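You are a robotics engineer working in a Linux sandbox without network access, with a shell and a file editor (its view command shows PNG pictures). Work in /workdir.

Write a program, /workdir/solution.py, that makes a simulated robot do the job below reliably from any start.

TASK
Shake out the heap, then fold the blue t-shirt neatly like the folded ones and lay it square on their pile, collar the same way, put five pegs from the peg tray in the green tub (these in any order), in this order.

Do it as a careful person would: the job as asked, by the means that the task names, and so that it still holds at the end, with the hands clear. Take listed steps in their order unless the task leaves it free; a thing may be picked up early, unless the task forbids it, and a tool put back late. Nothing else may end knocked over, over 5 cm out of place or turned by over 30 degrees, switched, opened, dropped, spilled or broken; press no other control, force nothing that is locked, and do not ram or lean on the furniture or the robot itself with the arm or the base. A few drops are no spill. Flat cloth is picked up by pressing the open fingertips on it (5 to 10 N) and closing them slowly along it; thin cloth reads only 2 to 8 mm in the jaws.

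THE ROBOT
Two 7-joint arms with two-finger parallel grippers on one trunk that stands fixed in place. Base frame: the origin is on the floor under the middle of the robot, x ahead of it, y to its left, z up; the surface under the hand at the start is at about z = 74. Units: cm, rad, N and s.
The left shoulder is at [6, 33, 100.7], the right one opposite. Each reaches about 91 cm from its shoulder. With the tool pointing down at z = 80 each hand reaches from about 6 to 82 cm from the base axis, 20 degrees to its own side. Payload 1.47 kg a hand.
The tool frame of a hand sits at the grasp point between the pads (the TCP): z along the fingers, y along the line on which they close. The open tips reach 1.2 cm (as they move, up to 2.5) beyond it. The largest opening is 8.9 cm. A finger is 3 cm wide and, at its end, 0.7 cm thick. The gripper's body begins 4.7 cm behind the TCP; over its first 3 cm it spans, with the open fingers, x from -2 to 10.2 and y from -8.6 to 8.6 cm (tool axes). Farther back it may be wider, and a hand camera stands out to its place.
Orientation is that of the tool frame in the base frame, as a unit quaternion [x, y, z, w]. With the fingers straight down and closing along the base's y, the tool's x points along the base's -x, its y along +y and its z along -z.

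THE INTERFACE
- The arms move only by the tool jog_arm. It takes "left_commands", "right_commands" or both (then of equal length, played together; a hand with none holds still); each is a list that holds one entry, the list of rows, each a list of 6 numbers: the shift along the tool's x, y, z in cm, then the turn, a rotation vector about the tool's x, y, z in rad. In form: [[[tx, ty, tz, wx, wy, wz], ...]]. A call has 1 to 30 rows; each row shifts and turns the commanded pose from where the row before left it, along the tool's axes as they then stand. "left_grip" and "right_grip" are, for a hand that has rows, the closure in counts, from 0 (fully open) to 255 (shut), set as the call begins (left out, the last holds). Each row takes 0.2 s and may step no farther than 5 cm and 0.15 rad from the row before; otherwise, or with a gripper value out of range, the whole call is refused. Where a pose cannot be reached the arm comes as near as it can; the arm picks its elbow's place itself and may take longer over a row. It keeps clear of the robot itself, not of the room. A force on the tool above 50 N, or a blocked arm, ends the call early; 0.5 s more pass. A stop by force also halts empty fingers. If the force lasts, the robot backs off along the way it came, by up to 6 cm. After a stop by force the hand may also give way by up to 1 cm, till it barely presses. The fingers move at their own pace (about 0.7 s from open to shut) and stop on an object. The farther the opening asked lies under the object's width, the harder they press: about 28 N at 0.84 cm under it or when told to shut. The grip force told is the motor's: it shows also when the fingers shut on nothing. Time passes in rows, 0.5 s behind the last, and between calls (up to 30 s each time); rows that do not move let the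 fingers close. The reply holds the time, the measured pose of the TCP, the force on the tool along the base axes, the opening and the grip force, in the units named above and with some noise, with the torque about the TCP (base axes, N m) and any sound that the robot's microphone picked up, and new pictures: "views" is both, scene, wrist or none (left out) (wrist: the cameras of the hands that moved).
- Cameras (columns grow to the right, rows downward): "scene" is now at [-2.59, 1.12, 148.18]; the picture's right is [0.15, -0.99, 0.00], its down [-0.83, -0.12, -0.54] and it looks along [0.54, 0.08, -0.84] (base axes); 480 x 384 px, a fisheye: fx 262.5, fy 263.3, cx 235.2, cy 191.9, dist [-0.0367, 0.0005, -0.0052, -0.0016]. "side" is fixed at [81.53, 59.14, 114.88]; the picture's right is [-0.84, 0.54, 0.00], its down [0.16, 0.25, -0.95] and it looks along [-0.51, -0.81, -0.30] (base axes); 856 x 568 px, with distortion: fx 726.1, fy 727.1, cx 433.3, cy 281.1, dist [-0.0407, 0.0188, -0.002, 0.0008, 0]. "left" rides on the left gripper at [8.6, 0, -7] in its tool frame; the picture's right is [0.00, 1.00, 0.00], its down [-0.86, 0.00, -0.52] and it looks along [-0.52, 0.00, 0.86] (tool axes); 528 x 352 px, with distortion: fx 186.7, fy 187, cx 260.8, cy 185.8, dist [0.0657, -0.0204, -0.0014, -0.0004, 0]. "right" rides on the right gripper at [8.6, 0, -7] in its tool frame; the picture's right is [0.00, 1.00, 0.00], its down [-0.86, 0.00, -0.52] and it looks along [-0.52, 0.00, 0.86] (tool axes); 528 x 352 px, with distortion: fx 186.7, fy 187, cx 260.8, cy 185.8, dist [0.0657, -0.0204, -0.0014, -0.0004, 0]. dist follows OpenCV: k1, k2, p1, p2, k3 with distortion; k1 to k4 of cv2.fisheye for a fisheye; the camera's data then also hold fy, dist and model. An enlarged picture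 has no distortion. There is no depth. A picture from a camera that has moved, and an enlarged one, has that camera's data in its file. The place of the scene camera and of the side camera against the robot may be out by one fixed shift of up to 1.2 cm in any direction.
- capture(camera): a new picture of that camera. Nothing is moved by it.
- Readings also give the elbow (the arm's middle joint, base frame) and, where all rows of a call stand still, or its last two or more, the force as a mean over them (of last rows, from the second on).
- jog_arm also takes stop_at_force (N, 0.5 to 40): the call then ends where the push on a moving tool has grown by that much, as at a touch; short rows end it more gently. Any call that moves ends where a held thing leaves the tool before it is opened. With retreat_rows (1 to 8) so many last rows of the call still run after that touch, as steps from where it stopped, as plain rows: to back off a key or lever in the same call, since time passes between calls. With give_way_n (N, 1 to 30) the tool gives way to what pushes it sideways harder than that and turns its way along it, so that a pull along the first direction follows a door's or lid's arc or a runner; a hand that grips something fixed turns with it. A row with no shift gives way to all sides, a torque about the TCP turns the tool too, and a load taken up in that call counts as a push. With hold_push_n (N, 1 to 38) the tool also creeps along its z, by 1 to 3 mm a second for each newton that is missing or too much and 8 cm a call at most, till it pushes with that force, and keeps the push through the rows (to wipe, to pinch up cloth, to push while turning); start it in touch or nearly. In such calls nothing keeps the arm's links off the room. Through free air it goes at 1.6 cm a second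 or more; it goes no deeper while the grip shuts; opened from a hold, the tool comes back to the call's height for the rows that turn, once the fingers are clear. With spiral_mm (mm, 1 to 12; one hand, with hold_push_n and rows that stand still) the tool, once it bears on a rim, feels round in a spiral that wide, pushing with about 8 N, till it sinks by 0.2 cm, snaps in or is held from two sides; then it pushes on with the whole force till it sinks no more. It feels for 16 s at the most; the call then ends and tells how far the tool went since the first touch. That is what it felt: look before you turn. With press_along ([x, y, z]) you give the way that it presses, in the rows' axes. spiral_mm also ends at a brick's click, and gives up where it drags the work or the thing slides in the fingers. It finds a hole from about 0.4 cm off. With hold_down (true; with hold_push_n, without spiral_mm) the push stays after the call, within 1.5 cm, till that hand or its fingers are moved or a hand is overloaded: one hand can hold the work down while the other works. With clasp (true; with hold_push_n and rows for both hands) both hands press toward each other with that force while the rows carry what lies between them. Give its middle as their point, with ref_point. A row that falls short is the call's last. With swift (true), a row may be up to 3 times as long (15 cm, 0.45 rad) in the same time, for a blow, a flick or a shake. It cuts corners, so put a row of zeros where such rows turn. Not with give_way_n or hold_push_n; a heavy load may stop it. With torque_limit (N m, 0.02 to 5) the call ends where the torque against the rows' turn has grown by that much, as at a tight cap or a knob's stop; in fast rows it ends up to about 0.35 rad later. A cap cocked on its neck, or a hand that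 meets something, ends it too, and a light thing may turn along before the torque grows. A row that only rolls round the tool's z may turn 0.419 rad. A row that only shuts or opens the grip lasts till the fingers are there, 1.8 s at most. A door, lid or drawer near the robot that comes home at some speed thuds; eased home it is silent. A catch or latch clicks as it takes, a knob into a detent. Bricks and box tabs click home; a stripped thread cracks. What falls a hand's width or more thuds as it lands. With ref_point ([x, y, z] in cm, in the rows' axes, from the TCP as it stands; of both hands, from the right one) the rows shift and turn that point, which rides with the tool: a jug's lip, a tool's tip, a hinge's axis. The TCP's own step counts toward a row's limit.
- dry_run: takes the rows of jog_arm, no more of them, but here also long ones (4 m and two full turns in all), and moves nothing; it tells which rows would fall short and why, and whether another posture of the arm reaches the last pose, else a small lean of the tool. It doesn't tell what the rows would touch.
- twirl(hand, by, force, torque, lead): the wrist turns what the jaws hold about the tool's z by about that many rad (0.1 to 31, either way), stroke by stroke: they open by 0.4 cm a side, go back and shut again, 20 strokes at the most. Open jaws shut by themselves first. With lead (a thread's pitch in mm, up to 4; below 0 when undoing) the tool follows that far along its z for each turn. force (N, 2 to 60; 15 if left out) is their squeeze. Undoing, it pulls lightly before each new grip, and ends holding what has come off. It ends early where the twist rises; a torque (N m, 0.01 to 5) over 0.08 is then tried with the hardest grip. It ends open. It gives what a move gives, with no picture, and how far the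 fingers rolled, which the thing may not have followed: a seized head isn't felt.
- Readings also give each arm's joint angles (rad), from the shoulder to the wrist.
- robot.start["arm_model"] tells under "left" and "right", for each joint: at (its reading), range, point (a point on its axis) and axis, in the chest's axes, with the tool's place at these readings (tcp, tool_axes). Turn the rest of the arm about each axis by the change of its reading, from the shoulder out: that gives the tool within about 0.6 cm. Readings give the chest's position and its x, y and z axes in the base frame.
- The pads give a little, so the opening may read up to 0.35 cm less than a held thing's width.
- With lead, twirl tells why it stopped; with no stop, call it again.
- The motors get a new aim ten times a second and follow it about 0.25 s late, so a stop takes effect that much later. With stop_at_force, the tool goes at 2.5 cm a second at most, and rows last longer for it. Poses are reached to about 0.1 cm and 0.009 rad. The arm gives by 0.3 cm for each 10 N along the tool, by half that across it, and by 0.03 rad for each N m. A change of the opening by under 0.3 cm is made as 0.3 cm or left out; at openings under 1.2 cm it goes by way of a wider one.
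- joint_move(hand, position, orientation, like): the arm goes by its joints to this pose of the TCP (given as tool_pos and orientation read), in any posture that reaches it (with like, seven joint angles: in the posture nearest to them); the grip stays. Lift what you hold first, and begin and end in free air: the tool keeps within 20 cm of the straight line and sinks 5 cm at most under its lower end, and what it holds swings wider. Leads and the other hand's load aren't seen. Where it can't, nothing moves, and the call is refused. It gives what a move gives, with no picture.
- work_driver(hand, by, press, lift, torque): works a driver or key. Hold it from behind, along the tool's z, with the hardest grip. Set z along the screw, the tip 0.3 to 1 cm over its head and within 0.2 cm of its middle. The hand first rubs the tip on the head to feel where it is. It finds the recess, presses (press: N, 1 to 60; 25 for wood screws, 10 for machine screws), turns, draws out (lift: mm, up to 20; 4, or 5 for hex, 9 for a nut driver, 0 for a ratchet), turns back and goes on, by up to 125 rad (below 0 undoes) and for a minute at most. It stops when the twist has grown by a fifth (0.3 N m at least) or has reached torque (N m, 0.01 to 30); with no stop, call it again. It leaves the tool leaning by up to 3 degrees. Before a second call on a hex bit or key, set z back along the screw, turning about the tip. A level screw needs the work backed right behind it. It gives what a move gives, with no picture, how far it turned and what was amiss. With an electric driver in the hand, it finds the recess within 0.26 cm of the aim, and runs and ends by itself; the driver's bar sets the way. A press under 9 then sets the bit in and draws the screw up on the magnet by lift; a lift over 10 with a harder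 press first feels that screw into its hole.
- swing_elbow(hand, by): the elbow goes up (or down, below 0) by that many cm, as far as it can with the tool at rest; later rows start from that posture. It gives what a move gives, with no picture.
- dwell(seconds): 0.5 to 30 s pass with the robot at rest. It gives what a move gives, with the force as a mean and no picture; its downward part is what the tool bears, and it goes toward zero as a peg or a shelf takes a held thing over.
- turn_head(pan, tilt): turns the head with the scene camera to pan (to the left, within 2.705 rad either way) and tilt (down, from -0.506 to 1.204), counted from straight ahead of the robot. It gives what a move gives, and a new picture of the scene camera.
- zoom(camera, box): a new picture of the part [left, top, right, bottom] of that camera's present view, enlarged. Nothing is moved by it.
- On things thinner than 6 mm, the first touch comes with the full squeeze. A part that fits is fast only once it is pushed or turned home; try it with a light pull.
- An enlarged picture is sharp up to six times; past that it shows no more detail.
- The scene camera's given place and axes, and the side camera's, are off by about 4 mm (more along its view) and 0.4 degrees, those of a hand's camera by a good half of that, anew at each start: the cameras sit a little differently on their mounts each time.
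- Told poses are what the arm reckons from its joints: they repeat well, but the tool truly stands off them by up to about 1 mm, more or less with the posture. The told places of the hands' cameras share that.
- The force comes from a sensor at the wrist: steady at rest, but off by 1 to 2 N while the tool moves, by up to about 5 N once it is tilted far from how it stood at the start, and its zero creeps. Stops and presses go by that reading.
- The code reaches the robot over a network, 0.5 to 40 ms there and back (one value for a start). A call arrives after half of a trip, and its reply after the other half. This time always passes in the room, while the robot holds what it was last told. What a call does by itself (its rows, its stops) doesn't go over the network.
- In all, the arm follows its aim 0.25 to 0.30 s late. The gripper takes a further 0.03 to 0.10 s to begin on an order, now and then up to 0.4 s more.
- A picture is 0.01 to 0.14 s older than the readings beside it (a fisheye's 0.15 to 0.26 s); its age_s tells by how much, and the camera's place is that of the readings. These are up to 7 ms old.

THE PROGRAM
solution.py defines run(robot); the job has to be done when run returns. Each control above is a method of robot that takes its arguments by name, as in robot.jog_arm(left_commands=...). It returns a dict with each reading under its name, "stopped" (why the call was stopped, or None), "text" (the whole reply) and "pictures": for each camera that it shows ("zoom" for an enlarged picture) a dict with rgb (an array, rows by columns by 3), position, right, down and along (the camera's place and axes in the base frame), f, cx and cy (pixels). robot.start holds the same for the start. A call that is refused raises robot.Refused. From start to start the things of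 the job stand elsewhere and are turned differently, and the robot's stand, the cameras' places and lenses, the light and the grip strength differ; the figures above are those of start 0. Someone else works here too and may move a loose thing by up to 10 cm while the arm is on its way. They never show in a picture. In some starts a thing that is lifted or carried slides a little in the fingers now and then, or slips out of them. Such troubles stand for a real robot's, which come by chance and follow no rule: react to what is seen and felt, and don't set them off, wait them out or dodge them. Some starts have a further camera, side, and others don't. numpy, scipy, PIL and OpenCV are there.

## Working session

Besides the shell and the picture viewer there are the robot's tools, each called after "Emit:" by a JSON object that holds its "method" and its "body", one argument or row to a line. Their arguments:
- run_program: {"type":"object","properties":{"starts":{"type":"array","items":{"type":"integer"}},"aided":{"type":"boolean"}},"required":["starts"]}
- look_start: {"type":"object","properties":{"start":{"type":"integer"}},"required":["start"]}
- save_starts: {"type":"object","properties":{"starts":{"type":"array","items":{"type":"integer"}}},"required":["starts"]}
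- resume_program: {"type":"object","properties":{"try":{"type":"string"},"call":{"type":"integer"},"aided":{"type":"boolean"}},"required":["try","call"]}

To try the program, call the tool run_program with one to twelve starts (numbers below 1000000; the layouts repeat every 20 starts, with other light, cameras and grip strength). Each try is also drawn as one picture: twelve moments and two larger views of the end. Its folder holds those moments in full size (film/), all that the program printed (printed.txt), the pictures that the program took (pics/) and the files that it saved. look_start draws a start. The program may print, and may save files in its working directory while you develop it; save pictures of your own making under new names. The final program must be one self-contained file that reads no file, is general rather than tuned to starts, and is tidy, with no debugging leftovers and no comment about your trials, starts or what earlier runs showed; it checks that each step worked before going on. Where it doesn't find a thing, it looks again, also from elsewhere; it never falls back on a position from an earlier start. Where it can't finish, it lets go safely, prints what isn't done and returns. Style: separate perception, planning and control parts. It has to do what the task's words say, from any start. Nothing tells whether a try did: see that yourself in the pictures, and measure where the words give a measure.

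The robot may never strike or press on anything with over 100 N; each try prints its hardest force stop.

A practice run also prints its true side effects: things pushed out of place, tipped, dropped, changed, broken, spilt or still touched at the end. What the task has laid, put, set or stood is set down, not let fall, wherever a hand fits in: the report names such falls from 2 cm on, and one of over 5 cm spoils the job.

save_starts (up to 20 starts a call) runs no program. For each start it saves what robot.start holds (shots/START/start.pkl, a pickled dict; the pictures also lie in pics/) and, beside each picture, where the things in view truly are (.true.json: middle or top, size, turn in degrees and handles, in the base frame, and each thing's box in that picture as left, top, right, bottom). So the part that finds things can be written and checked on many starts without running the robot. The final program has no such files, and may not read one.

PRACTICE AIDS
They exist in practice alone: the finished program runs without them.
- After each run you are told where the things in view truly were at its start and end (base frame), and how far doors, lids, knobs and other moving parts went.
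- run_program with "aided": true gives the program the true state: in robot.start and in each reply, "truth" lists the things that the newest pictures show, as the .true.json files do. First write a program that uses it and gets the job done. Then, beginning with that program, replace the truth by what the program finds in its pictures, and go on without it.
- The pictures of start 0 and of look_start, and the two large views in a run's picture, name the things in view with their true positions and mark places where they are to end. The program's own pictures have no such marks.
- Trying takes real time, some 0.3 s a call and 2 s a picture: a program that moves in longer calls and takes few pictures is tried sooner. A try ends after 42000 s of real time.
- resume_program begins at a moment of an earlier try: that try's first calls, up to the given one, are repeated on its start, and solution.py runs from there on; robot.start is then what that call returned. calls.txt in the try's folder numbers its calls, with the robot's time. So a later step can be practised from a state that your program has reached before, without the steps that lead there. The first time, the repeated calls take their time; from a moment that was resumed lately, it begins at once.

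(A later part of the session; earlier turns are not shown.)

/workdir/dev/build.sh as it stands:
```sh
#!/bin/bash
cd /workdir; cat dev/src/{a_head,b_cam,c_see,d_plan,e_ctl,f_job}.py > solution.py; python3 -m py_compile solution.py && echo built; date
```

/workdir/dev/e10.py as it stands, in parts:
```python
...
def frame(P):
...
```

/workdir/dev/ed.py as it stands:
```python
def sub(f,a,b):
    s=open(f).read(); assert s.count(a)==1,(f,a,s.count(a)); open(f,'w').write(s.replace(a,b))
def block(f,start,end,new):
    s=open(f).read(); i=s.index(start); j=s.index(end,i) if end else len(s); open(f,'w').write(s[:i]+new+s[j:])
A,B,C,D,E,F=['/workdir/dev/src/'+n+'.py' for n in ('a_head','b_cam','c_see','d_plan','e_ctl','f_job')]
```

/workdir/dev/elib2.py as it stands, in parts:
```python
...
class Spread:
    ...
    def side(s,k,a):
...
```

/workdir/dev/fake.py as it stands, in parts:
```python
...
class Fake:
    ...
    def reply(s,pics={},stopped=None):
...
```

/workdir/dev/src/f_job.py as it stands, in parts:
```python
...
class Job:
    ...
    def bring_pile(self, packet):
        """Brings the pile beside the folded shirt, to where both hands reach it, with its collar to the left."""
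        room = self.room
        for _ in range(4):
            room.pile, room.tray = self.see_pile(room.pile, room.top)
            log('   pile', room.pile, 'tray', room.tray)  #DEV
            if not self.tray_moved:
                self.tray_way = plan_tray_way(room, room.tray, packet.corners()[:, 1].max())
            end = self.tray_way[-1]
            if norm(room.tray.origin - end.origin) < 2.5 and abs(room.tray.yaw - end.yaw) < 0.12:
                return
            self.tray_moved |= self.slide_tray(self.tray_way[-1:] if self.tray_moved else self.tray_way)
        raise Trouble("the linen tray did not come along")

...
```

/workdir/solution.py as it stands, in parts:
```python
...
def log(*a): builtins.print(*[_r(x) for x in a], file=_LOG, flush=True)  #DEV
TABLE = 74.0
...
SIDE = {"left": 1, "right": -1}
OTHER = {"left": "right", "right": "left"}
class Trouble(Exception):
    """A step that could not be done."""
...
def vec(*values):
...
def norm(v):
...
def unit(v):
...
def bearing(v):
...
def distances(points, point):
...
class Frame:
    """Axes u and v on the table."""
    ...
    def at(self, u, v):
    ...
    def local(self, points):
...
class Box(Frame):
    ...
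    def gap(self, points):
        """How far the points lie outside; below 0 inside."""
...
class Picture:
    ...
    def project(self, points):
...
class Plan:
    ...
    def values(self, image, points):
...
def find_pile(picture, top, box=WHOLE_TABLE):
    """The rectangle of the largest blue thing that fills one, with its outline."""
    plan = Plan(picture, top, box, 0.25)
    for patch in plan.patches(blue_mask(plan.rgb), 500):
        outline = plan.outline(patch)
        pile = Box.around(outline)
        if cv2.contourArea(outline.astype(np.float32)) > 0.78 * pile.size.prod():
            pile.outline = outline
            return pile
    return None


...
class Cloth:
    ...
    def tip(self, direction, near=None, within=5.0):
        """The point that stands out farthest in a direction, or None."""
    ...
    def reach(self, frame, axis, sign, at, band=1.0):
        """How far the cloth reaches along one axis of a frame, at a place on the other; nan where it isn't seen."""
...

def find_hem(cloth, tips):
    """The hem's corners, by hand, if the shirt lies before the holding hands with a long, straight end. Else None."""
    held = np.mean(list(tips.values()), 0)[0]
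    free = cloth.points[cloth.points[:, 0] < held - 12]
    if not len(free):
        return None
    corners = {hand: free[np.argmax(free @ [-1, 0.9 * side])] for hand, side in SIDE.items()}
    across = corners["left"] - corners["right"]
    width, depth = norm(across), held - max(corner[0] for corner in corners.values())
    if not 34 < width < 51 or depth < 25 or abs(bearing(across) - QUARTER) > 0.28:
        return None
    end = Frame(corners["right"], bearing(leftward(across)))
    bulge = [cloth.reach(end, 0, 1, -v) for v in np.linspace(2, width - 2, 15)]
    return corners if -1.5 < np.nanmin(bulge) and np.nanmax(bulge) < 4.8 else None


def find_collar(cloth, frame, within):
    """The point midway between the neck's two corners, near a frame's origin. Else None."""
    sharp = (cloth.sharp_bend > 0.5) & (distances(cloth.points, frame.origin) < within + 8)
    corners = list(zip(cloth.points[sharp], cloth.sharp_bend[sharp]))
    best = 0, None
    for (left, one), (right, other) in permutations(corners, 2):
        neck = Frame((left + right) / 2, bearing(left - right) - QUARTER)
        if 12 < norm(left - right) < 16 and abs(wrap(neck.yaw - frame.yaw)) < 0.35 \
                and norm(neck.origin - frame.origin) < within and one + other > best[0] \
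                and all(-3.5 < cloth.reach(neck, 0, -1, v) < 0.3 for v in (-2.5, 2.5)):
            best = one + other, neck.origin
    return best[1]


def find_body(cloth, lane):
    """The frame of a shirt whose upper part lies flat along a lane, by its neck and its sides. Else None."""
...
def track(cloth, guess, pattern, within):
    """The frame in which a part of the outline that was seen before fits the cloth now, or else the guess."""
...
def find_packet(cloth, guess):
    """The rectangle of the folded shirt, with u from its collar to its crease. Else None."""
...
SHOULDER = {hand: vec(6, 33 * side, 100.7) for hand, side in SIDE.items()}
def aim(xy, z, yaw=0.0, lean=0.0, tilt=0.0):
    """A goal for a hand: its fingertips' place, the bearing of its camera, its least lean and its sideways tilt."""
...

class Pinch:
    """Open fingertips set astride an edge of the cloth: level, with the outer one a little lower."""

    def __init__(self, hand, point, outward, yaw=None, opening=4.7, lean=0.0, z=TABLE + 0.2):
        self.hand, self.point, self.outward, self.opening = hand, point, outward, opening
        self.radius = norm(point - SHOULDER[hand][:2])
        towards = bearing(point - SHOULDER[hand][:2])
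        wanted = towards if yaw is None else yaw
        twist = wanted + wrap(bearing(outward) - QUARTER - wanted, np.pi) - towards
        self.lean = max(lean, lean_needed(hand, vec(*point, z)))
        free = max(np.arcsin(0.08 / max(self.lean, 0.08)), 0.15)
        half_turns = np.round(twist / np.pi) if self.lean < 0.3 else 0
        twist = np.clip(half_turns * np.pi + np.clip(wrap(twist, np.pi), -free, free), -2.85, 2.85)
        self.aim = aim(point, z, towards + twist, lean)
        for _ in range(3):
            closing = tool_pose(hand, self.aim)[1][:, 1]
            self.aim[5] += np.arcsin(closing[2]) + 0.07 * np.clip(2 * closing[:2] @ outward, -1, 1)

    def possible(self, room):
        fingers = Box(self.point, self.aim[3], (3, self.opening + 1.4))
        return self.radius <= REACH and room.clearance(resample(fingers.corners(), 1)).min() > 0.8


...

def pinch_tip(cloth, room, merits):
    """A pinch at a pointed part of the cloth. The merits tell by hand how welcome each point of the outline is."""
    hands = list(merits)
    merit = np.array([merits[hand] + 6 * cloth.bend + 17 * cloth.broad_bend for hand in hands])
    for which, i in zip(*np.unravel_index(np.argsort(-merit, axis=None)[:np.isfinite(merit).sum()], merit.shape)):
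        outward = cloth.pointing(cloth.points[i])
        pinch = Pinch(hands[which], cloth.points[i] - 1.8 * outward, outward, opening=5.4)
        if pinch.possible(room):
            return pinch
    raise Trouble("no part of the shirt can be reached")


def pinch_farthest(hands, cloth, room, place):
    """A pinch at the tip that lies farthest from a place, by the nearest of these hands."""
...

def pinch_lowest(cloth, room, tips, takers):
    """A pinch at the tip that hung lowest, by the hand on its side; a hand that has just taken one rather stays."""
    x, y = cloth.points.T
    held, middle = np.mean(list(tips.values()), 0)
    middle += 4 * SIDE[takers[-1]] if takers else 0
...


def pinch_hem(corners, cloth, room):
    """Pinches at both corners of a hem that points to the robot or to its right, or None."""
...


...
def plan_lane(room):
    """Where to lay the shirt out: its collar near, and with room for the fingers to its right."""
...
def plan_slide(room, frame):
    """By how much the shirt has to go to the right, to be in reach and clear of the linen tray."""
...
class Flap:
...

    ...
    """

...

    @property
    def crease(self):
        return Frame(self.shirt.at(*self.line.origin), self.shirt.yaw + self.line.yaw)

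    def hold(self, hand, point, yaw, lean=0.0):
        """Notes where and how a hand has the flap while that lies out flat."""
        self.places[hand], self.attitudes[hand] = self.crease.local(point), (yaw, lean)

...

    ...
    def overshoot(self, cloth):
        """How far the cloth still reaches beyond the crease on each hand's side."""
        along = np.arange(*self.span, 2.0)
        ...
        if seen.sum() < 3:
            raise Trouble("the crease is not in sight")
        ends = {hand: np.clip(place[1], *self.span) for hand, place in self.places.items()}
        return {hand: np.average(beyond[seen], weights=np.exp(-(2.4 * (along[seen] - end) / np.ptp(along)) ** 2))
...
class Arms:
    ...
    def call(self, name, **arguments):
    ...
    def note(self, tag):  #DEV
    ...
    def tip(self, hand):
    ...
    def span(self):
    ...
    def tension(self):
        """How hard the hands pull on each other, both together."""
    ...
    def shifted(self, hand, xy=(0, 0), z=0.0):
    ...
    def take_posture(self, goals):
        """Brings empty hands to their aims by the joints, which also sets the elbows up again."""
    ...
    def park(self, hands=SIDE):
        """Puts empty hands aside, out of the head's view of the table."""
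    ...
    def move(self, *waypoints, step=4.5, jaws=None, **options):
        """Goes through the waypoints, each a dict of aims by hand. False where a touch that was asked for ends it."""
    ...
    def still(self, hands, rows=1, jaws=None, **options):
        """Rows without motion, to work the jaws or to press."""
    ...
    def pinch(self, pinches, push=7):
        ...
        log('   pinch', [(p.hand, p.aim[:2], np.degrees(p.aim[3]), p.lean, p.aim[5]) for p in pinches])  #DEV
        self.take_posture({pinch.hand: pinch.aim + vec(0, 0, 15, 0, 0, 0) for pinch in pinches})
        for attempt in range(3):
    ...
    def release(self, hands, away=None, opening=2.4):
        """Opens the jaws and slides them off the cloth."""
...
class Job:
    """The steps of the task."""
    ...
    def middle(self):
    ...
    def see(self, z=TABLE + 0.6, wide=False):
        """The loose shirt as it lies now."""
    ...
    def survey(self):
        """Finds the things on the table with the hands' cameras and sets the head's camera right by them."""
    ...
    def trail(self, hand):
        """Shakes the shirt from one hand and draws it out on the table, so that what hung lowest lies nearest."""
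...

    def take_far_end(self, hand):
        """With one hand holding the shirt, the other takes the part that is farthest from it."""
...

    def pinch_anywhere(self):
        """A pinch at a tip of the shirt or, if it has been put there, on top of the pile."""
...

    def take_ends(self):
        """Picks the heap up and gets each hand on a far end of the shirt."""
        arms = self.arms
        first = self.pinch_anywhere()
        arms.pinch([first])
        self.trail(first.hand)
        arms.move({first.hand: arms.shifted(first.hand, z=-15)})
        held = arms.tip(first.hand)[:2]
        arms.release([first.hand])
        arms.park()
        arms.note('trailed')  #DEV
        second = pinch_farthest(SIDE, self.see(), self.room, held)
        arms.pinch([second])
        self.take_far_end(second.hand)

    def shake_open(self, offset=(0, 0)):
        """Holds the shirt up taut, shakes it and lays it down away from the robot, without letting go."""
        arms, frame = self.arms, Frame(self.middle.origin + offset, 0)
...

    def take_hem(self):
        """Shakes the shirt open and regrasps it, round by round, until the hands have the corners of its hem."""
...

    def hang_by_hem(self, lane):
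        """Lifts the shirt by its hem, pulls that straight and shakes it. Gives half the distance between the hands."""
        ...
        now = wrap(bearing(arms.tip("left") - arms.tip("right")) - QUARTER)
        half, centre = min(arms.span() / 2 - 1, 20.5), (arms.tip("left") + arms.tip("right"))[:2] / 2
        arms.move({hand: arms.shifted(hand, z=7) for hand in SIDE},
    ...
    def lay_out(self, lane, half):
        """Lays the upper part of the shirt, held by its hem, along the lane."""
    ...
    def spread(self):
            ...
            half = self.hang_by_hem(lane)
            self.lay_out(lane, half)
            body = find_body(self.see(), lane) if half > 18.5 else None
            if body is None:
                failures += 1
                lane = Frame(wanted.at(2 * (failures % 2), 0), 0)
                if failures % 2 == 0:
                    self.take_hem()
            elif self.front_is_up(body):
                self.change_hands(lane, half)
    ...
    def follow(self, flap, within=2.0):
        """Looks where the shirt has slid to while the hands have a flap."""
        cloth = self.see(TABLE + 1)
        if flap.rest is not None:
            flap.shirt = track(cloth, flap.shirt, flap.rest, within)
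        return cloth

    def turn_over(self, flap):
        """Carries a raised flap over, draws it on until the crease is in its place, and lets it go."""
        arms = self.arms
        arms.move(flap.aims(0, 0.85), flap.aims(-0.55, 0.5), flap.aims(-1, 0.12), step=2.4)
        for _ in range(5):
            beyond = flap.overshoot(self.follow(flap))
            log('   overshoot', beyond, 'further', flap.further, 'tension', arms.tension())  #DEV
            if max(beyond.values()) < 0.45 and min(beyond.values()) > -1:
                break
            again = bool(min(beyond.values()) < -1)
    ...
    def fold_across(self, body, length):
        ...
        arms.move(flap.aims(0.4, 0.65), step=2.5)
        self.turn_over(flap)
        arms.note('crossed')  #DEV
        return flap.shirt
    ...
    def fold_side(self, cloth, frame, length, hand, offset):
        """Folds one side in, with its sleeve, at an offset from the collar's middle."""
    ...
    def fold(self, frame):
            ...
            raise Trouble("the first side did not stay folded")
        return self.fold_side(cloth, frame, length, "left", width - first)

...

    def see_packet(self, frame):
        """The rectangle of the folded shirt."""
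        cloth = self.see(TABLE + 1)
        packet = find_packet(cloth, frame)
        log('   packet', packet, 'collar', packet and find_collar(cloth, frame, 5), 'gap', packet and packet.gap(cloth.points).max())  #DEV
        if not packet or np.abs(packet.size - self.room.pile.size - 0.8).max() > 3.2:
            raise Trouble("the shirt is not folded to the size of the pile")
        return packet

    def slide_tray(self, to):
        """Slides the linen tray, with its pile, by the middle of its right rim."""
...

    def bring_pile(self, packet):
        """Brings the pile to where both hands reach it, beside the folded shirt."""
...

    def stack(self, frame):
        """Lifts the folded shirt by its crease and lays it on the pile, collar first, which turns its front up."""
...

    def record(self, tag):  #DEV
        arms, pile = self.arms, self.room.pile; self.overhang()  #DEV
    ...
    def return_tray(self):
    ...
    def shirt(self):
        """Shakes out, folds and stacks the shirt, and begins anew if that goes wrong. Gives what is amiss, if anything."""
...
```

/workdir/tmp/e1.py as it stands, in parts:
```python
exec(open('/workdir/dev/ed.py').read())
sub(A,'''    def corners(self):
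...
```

```bash
cd /workdir; cat > tmp/e2.py <<'EOF'
exec(open('/workdir/dev/ed.py').read())
# ---- planning
block(D,'def pinch_lowest(','def pinch_hem(','''def pinch_lowest(cloth, room, held):
    """A pinch at the tip that hung lowest, by the hand on its side."""
    x, y = (cloth.points - held).T
    return pinch_tip(cloth, room, {hand: np.where((side * y >= 0) & (x < -9), -x, -np.inf) for hand, side in SIDE.items()})


def pinch_beside(cloth, room, held, keeper, taker):
    """A pinch at the tip that hung on the side of the hand that keeps a corner of the hem."""
    x, y = (cloth.points - held).T
    merit = np.where(x < -9, 0.5 * SIDE[keeper] * y - x - 7 * cloth.broad_bend, -np.inf)
    return pinch_tip(cloth, room, {taker: merit}, lean=0.45 * (taker != keeper))


''')
sub(D,'def pinch_tip(cloth, room, merits):','def pinch_tip(cloth, room, merits, lean=0.0):')
sub(D,'outward, opening=5.4)\n        if pinch.possible(room):\n            return pinch\n    raise Trouble("no part','outward, opening=5.4, lean=lean)\n        if pinch.possible(room):\n            return pinch\n    raise Trouble("no part')
sub(D,'''    def possible(self, room):
''','''    @property
    def approach(self):
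        """The aim from which the hand comes down; a hand that leans under the other arm comes from its own side."""
        return self.aim + vec(*22 * self.aim[4] * unit(SHOULDER[self.hand][:2] - self.point), 15 - 4 * self.aim[4], 0, 0, 0)

    def possible(self, room):
''')
sub(E,'{pinch.hand: pinch.aim + vec(0, 0, 15, 0, 0, 0) for pinch in pinches}','{pinch.hand: pinch.approach for pinch in pinches}')
sub(C,'def find_hem(cloth, tips):','def find_hem(cloth, held):')
sub(C,'''    held = np.mean(list(tips.values()), 0)[0]
    free = cloth.points[cloth.points[:, 0] < held - 12]''','''    free = cloth.points[cloth.points[:, 0] < held[0] - 12]''')
sub(C,'norm(across), held - max(','norm(across), held[0] - max(')
sub(C,'''def find_collar(''','''def hung_by_sleeve(cloth, held, hand):
    """Whether a hand has the tip of a sleeve rather than the neck, by how deep the shirt hung on its side."""
    return cloth.reach(Frame(held, 0), 0, -1, 8 * SIDE[hand], 1.5) > 26.7


def find_collar(''')
# ---- job
block(F,'    def take_far_end(','    def pinch_anywhere(','')
block(F,'    def take_ends(','    def shake_open(','''    def take_ends(self):
        """Picks the heap up and gets the right hand on a corner of the hem, and the left on the end farthest from it."""
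        arms = self.arms
        first = self.pinch_anywhere()
        arms.pinch([first])
        self.trail(first.hand)
        arms.move({first.hand: arms.shifted(first.hand, z=-15)})
        held = arms.tip(first.hand)[:2]
        arms.release([first.hand])
        arms.park()
        arms.note('trailed')  #DEV
        arms.pinch([pinch_farthest(["right"], self.see(), self.room, held)])
        self.trail("right")
        arms.note('trailed')  #DEV
        arms.pinch([pinch_farthest(["left"], self.see(), self.room, arms.tip("right")[:2])])

''')
block(F,'    def take_hem(','    def hang_by_hem(','''    def take_second_corner(self, cloth, held, keeper):
        """With one hand on a corner of the hem, the other reaches under that arm for the second one."""
        arms, taker = self.arms, OTHER[keeper]
        spot = pinch_beside(cloth, self.room, held, keeper, taker).point
        arms.move({keeper: aim(held + [-12, 35 * SIDE[keeper]], TABLE + 28)}, step=3.5)
        arms.release([taker])
        arms.park([taker])
        arms.note('raised')  #DEV
        cloth = self.see()
        arms.pinch([pinch_tip(cloth, self.room, {taker: -0.5 * distances(cloth.points, spot) - 9 * cloth.broad_bend}, 0.45)])

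    def take_hem(self):
        """Shakes the shirt open and regrasps it, round by round, until the hands have the corners of its hem.

        The keeper is the hand that has one of them already. Held by both sleeves, the shirt shows the whole hem.
        """
        arms, keeper, offset = self.arms, "right", np.zeros(2)
        for _ in range(5):
            if time.time() - _T0 > 5800: raise Trouble('DEV front end took too long')  #DEV
            self.shake_open(offset)
            cloth, held = self.see(), (arms.tip("left") + arms.tip("right"))[:2] / 2
            corners = find_hem(cloth, held)
            pinches = corners and pinch_hem(corners, cloth, self.room)
            log('   next', 'HEM' if pinches else 'hem out of reach' if corners else 'lowest' if not keeper else 'sleeve' if hung_by_sleeve(cloth, held, OTHER[keeper]) else 'second corner')  #DEV
            if pinches:
                arms.release(SIDE)
                return arms.pinch(pinches)
            if corners and not offset.any():
                offset = np.clip(self.middle.at(19, 0) - np.mean(list(corners.values()), 0), [-4, -8], [4, 8])
                continue
            if keeper and not hung_by_sleeve(cloth, held, OTHER[keeper]):
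                return self.take_second_corner(cloth, held, keeper)
            pinch = pinch_beside(cloth, self.room, held, keeper, keeper) if keeper else pinch_lowest(cloth, self.room, held)
            keeper, offset = None if keeper else pinch.hand, np.zeros(2)
            arms.release([pinch.hand])
            arms.pinch([pinch])
        raise Trouble("the shirt's hem did not come out")

''')
sub(F,'half, centre = min(arms.span() / 2 - 1, 20.5),','half, centre = np.clip(arms.span() / 2 - 1, 17, 20.5),')
sub(F,'''            self.lay_out(lane, half)
            body = find_body(self.see(), lane) if half > 18.5 else None
            if body is None:
                failures += 1
                lane = Frame(wanted.at(2 * (failures % 2), 0), 0)
                if failures % 2 == 0:
                    self.take_hem()
''','''            if failures == 2 or not 18.5 < half < 22.8:
                log('   not the hem, half', half)  #DEV
                self.take_hem()
                failures = 0
                continue
            self.lay_out(lane, half)
            body = find_body(self.see(), lane)
            if body is None:
                failures += 1
                lane = Frame(wanted.at(2 * (failures % 2), 0), 0)
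''')
sub(F,'''        """Looks where the shirt has slid to while the hands have a flap."""
        cloth = self.see(TABLE + 1)
        if flap.rest is not None:
            flap.shirt = track(cloth, flap.shirt, flap.rest, within)
        return cloth
''','''        """Looks where the shirt has slid to while the hands have a flap. Gives its outline, unless the arms hide it."""
        with suppress(Trouble):
            cloth = self.see(TABLE + 1)
            if flap.rest is not None:
                flap.shirt = track(cloth, flap.shirt, flap.rest, within)
            return cloth
''')
sub(F,'''    def turn_over(self, flap):
''','''    def turn_over(self, flap, corrections=5):
''')
sub(F,'''        for _ in range(5):
            beyond = flap.overshoot(self.follow(flap))
            log('   overshoot', beyond, 'further', flap.further, 'tension', arms.tension())  #DEV
            if max(beyond.values()) < 0.45 and min(beyond.values()) > -1:
''','''        for _ in range(corrections):
            cloth = self.follow(flap)
            beyond = cloth and flap.overshoot(cloth)
            log('   overshoot', beyond, 'further', flap.further, 'tension', arms.tension())  #DEV
            if not beyond or max(beyond.values()) < 0.45 and min(beyond.values()) > -1:
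''')
sub(D,'''        """How far the cloth still reaches beyond the crease on each hand's side."""''','''        """How far the cloth still reaches beyond the crease on each hand's side, or None if that can't be seen."""''')
sub(D,'''            raise Trouble("the crease is not in sight")
''','''            return None
''')
sub(F,'''        self.turn_over(flap)
        arms.note('side ' + hand)''','''        self.turn_over(flap, corrections=5 if hand == "right" else 0)
        arms.note('side ' + hand)''')
sub(F,'return self.fold_side(cloth, frame, length, "left", width - first)','return self.fold_side(cloth, frame, length, "left", width / 2)')
block(F,'    def see_packet(','    def slide_tray(','''    def see_packet(self, frame):
        """The outline and the rectangle of the folded shirt."""
        cloth = self.see(TABLE + 1)
        packet = find_packet(cloth, frame)
        log('   packet', packet, 'collar', packet and find_collar(cloth, frame, 5), 'gap', packet and packet.gap(cloth.points).max())  #DEV
        if not packet or np.any(np.abs(packet.size - self.room.pile.size - [1.3, 0]) > [3, 6]):
            raise Trouble("the shirt is not folded to the size of the pile")
        return cloth, packet

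''')
sub(F,'def bring_pile(self, packet):','def bring_pile(self, cloth):')
sub(F,'packet.corners()[:, 1].max())','cloth.points[:, 1].max())')
block(F,'    def stack(self, frame):','    def record(self, tag):','''    def lay_on_pile(self, places, tab, variant):
        """Lays the shirt, which hangs from its right edge, on the pile in an S: the left flap, then the rest over it."""
        arms, pile, top = self.arms, self.room.pile, self.room.top
        base, half = Frame(pile.origin, pile.yaw - np.pi), pile.size[1] / 2 + 0.25
        turning, height = -half - 1, 2 * half - tab + 1.5
        hold = lambda v, z, lag=0.3: along_edge(base, places, v, top + z, lag)
        arms.move(hold(turning + 46 - height, 46), step=2)
        arms.still(SIDE, 3)
        arms.note('above'); self.shot(top + 22)  #DEV
        arms.move(hold(turning, height), step=1.5)
        arms.note('turning'); self.shot(top + 12)  #DEV
        low = (2.2, 3.2)[variant]
        arms.move(hold(half - tab - 6, low + 6, 0.15), hold(half - tab, low, 0), step=1.5)
        arms.note('put'); self.shot(top + 3)  #DEV
        arms.release(SIDE, opening=(2.6, 4.5)[variant])
        arms.move(hold(half - tab + (3.5, 2.5)[variant], low + (2.5, 3)[variant], 0), hold(half + 2, 12, 0), step=1.2)
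        self.stacked = True

    def stack(self, frame):
        """Lifts the folded shirt by its right edge and lays it on the pile, which turns its front up."""
        self.bring_pile(self.see_packet(frame)[0])
        self.arms.park()
        arms, (cloth, packet) = self.arms, self.see_packet(frame)
        code = int(abs(arms.robot.start['right_tool_pos'][0]) * 100); deep, variant, inner = code % 2, code // 2 % 2, code // 4 % 2; log('   VARIANT deep', deep, 'release', variant, 'inner', inner)  #DEV
        opening, inset, near = (4.4, 5.6)[deep], (0.9, 1.6)[deep], (8.5, 10.5)[inner]
        length = packet.size[0]
        points = {hand: packet.at(u, inset - cloth.reach(packet, 1, -1, u, 1.5))
                  for hand, u in (("left", near - length / 2), ("right", length / 2 - 3))}
        if np.isnan(list(points.values())).any():
            raise Trouble("the folded shirt's edge is not in sight")
        edge = Frame(points["left"], bearing(points["right"] - points["left"]))
        base = Frame(edge.at(edge.local(packet.origin)[0], 0), edge.yaw)
        places = {hand: base.local(point)[0] for hand, point in points.items()}
        arms.pinch([Pinch(hand, point, -base.v, base.yaw, opening, z=TABLE + 0.5) for hand, point in points.items()])
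        arms.move(along_edge(base, places, 2, TABLE + 7), along_edge(Frame(base.at(-2, 11), -0.3), places, 0, TABLE + 25),
                  along_edge(Frame((46, base.origin[1] + 22), -1), places, 0, TABLE + 47, 0.15), step=2)
        arms.note('packet hang'); self.shot(TABLE + 25)  #DEV
        self.lay_on_pile(places, inset + opening / 2, variant)
        self.record('released')  #DEV
        pile = self.room.pile; base = Frame(pile.origin, pile.yaw - np.pi); v = pile.size[1] / 2 - inset  #DEV
        arms.pinch([Pinch(hand, base.at(places[hand], v), base.v, base.yaw, opening, z=self.room.top + 0.5) for hand in SIDE])  #DEV
        arms.move(along_edge(base, places, v - 2, self.room.top + 7, 0.1), along_edge(base, places, -8, self.room.top + 26, 0.3), step=2)  #DEV
        self.lay_on_pile(places, inset + opening / 2, 1 - variant); self.record('relaid')  #DEV

    def shot(self, z):  #DEV
        arms = self.arms; c = (arms.tip('left') + arms.tip('right')) / 2; h = max(c[2] - z, 6)  #DEV
        p = arms.view.project(np.array([(c[0] + a, c[1] + b, z + d) for a in (-22, 8) for b in (-22, 26) for d in (-h, h)]))  #DEV
        arms.call('zoom', camera='scene', box=[int(x) for x in np.r_[np.clip(p.min(0), 0, (480, 384)), np.clip(p.max(0), 0, (480, 384))]])  #DEV
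        with suppress(arms.robot.Refused): arms.call('capture', camera='side')  #DEV
''')
sub(D,'''class Pinch:
''','''def along_edge(frame, places, v, z, lag=0.0):
    """Aims for both hands at their places along a frame's u. The right wrist may lag behind in a turn to the right."""
    return {hand: aim(frame.at(u, v), z, frame.yaw + lag * (hand == "right")) for hand, u in places.items()}


class Pinch:
''')
EOF
python3 tmp/e2.py; bash dev/build.sh; cp solution.py tmp/full.py
cat >> solution.py <<'EOF'

def run(robot):
    job = Job(robot); arms = job.arms
    try:
        job.survey(); room = job.room
        def true(tag):
            arms.call('capture', camera='scene')
            log('   TRUE', tag, [(t['name'], t['centre'], t.get('yaw')) for t in arms.reply.get('truth', []) if 'folded' in t['name'] or 'linen' in t['name']])
        cloth = job.see(wide=True); log('heap left', cloth.points[:, 1].max())
        lane = plan_lane(room); want = lane.origin[1] - max(plan_slide(room, lane), 0) + 14
        cloth.points = np.array([[40, max(want, cloth.points[:, 1].max() - 1)]]); log('limit', cloth.points, 'wanted', want)
        true('before'); job.bring_pile(cloth); log('way', job.tray_way); arms.park(); true('brought')
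        base = Frame((47, want - 26.5), 0); places = {'left': -8.5, 'right': 15}
        arms.take_posture({hand: goal for hand, goal in along_edge(base, places, 0, TABLE + 15).items()})
        arms.move(along_edge(base, places, 2, TABLE + 11), along_edge(Frame(base.at(-2, 11), -0.3), places, 0, TABLE + 25),
                  along_edge(Frame((46, base.origin[1] + 22), -1), places, 0, TABLE + 47, 0.15), step=2)
        arms.note('packet hang'); job.lay_on_pile(places, 3.1, 0); log('   joints', arms.state['right_joint angles']); job.record('released')
        job.return_tray(); true('returned')
    except Exception:
        import traceback; log(traceback.format_exc())
    arms.note('end')
EOF
grep -o '"name": "[^"]*"' shots/13/pics/000_scene.true.json | sort | uniq -c
```

```text
built
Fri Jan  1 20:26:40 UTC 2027
      1 "name": "blue t-shirt"
      1 "name": "green tub"
      1 "name": "peg tray"
      5 "name": "peg"
      1 "name": "tub"
```

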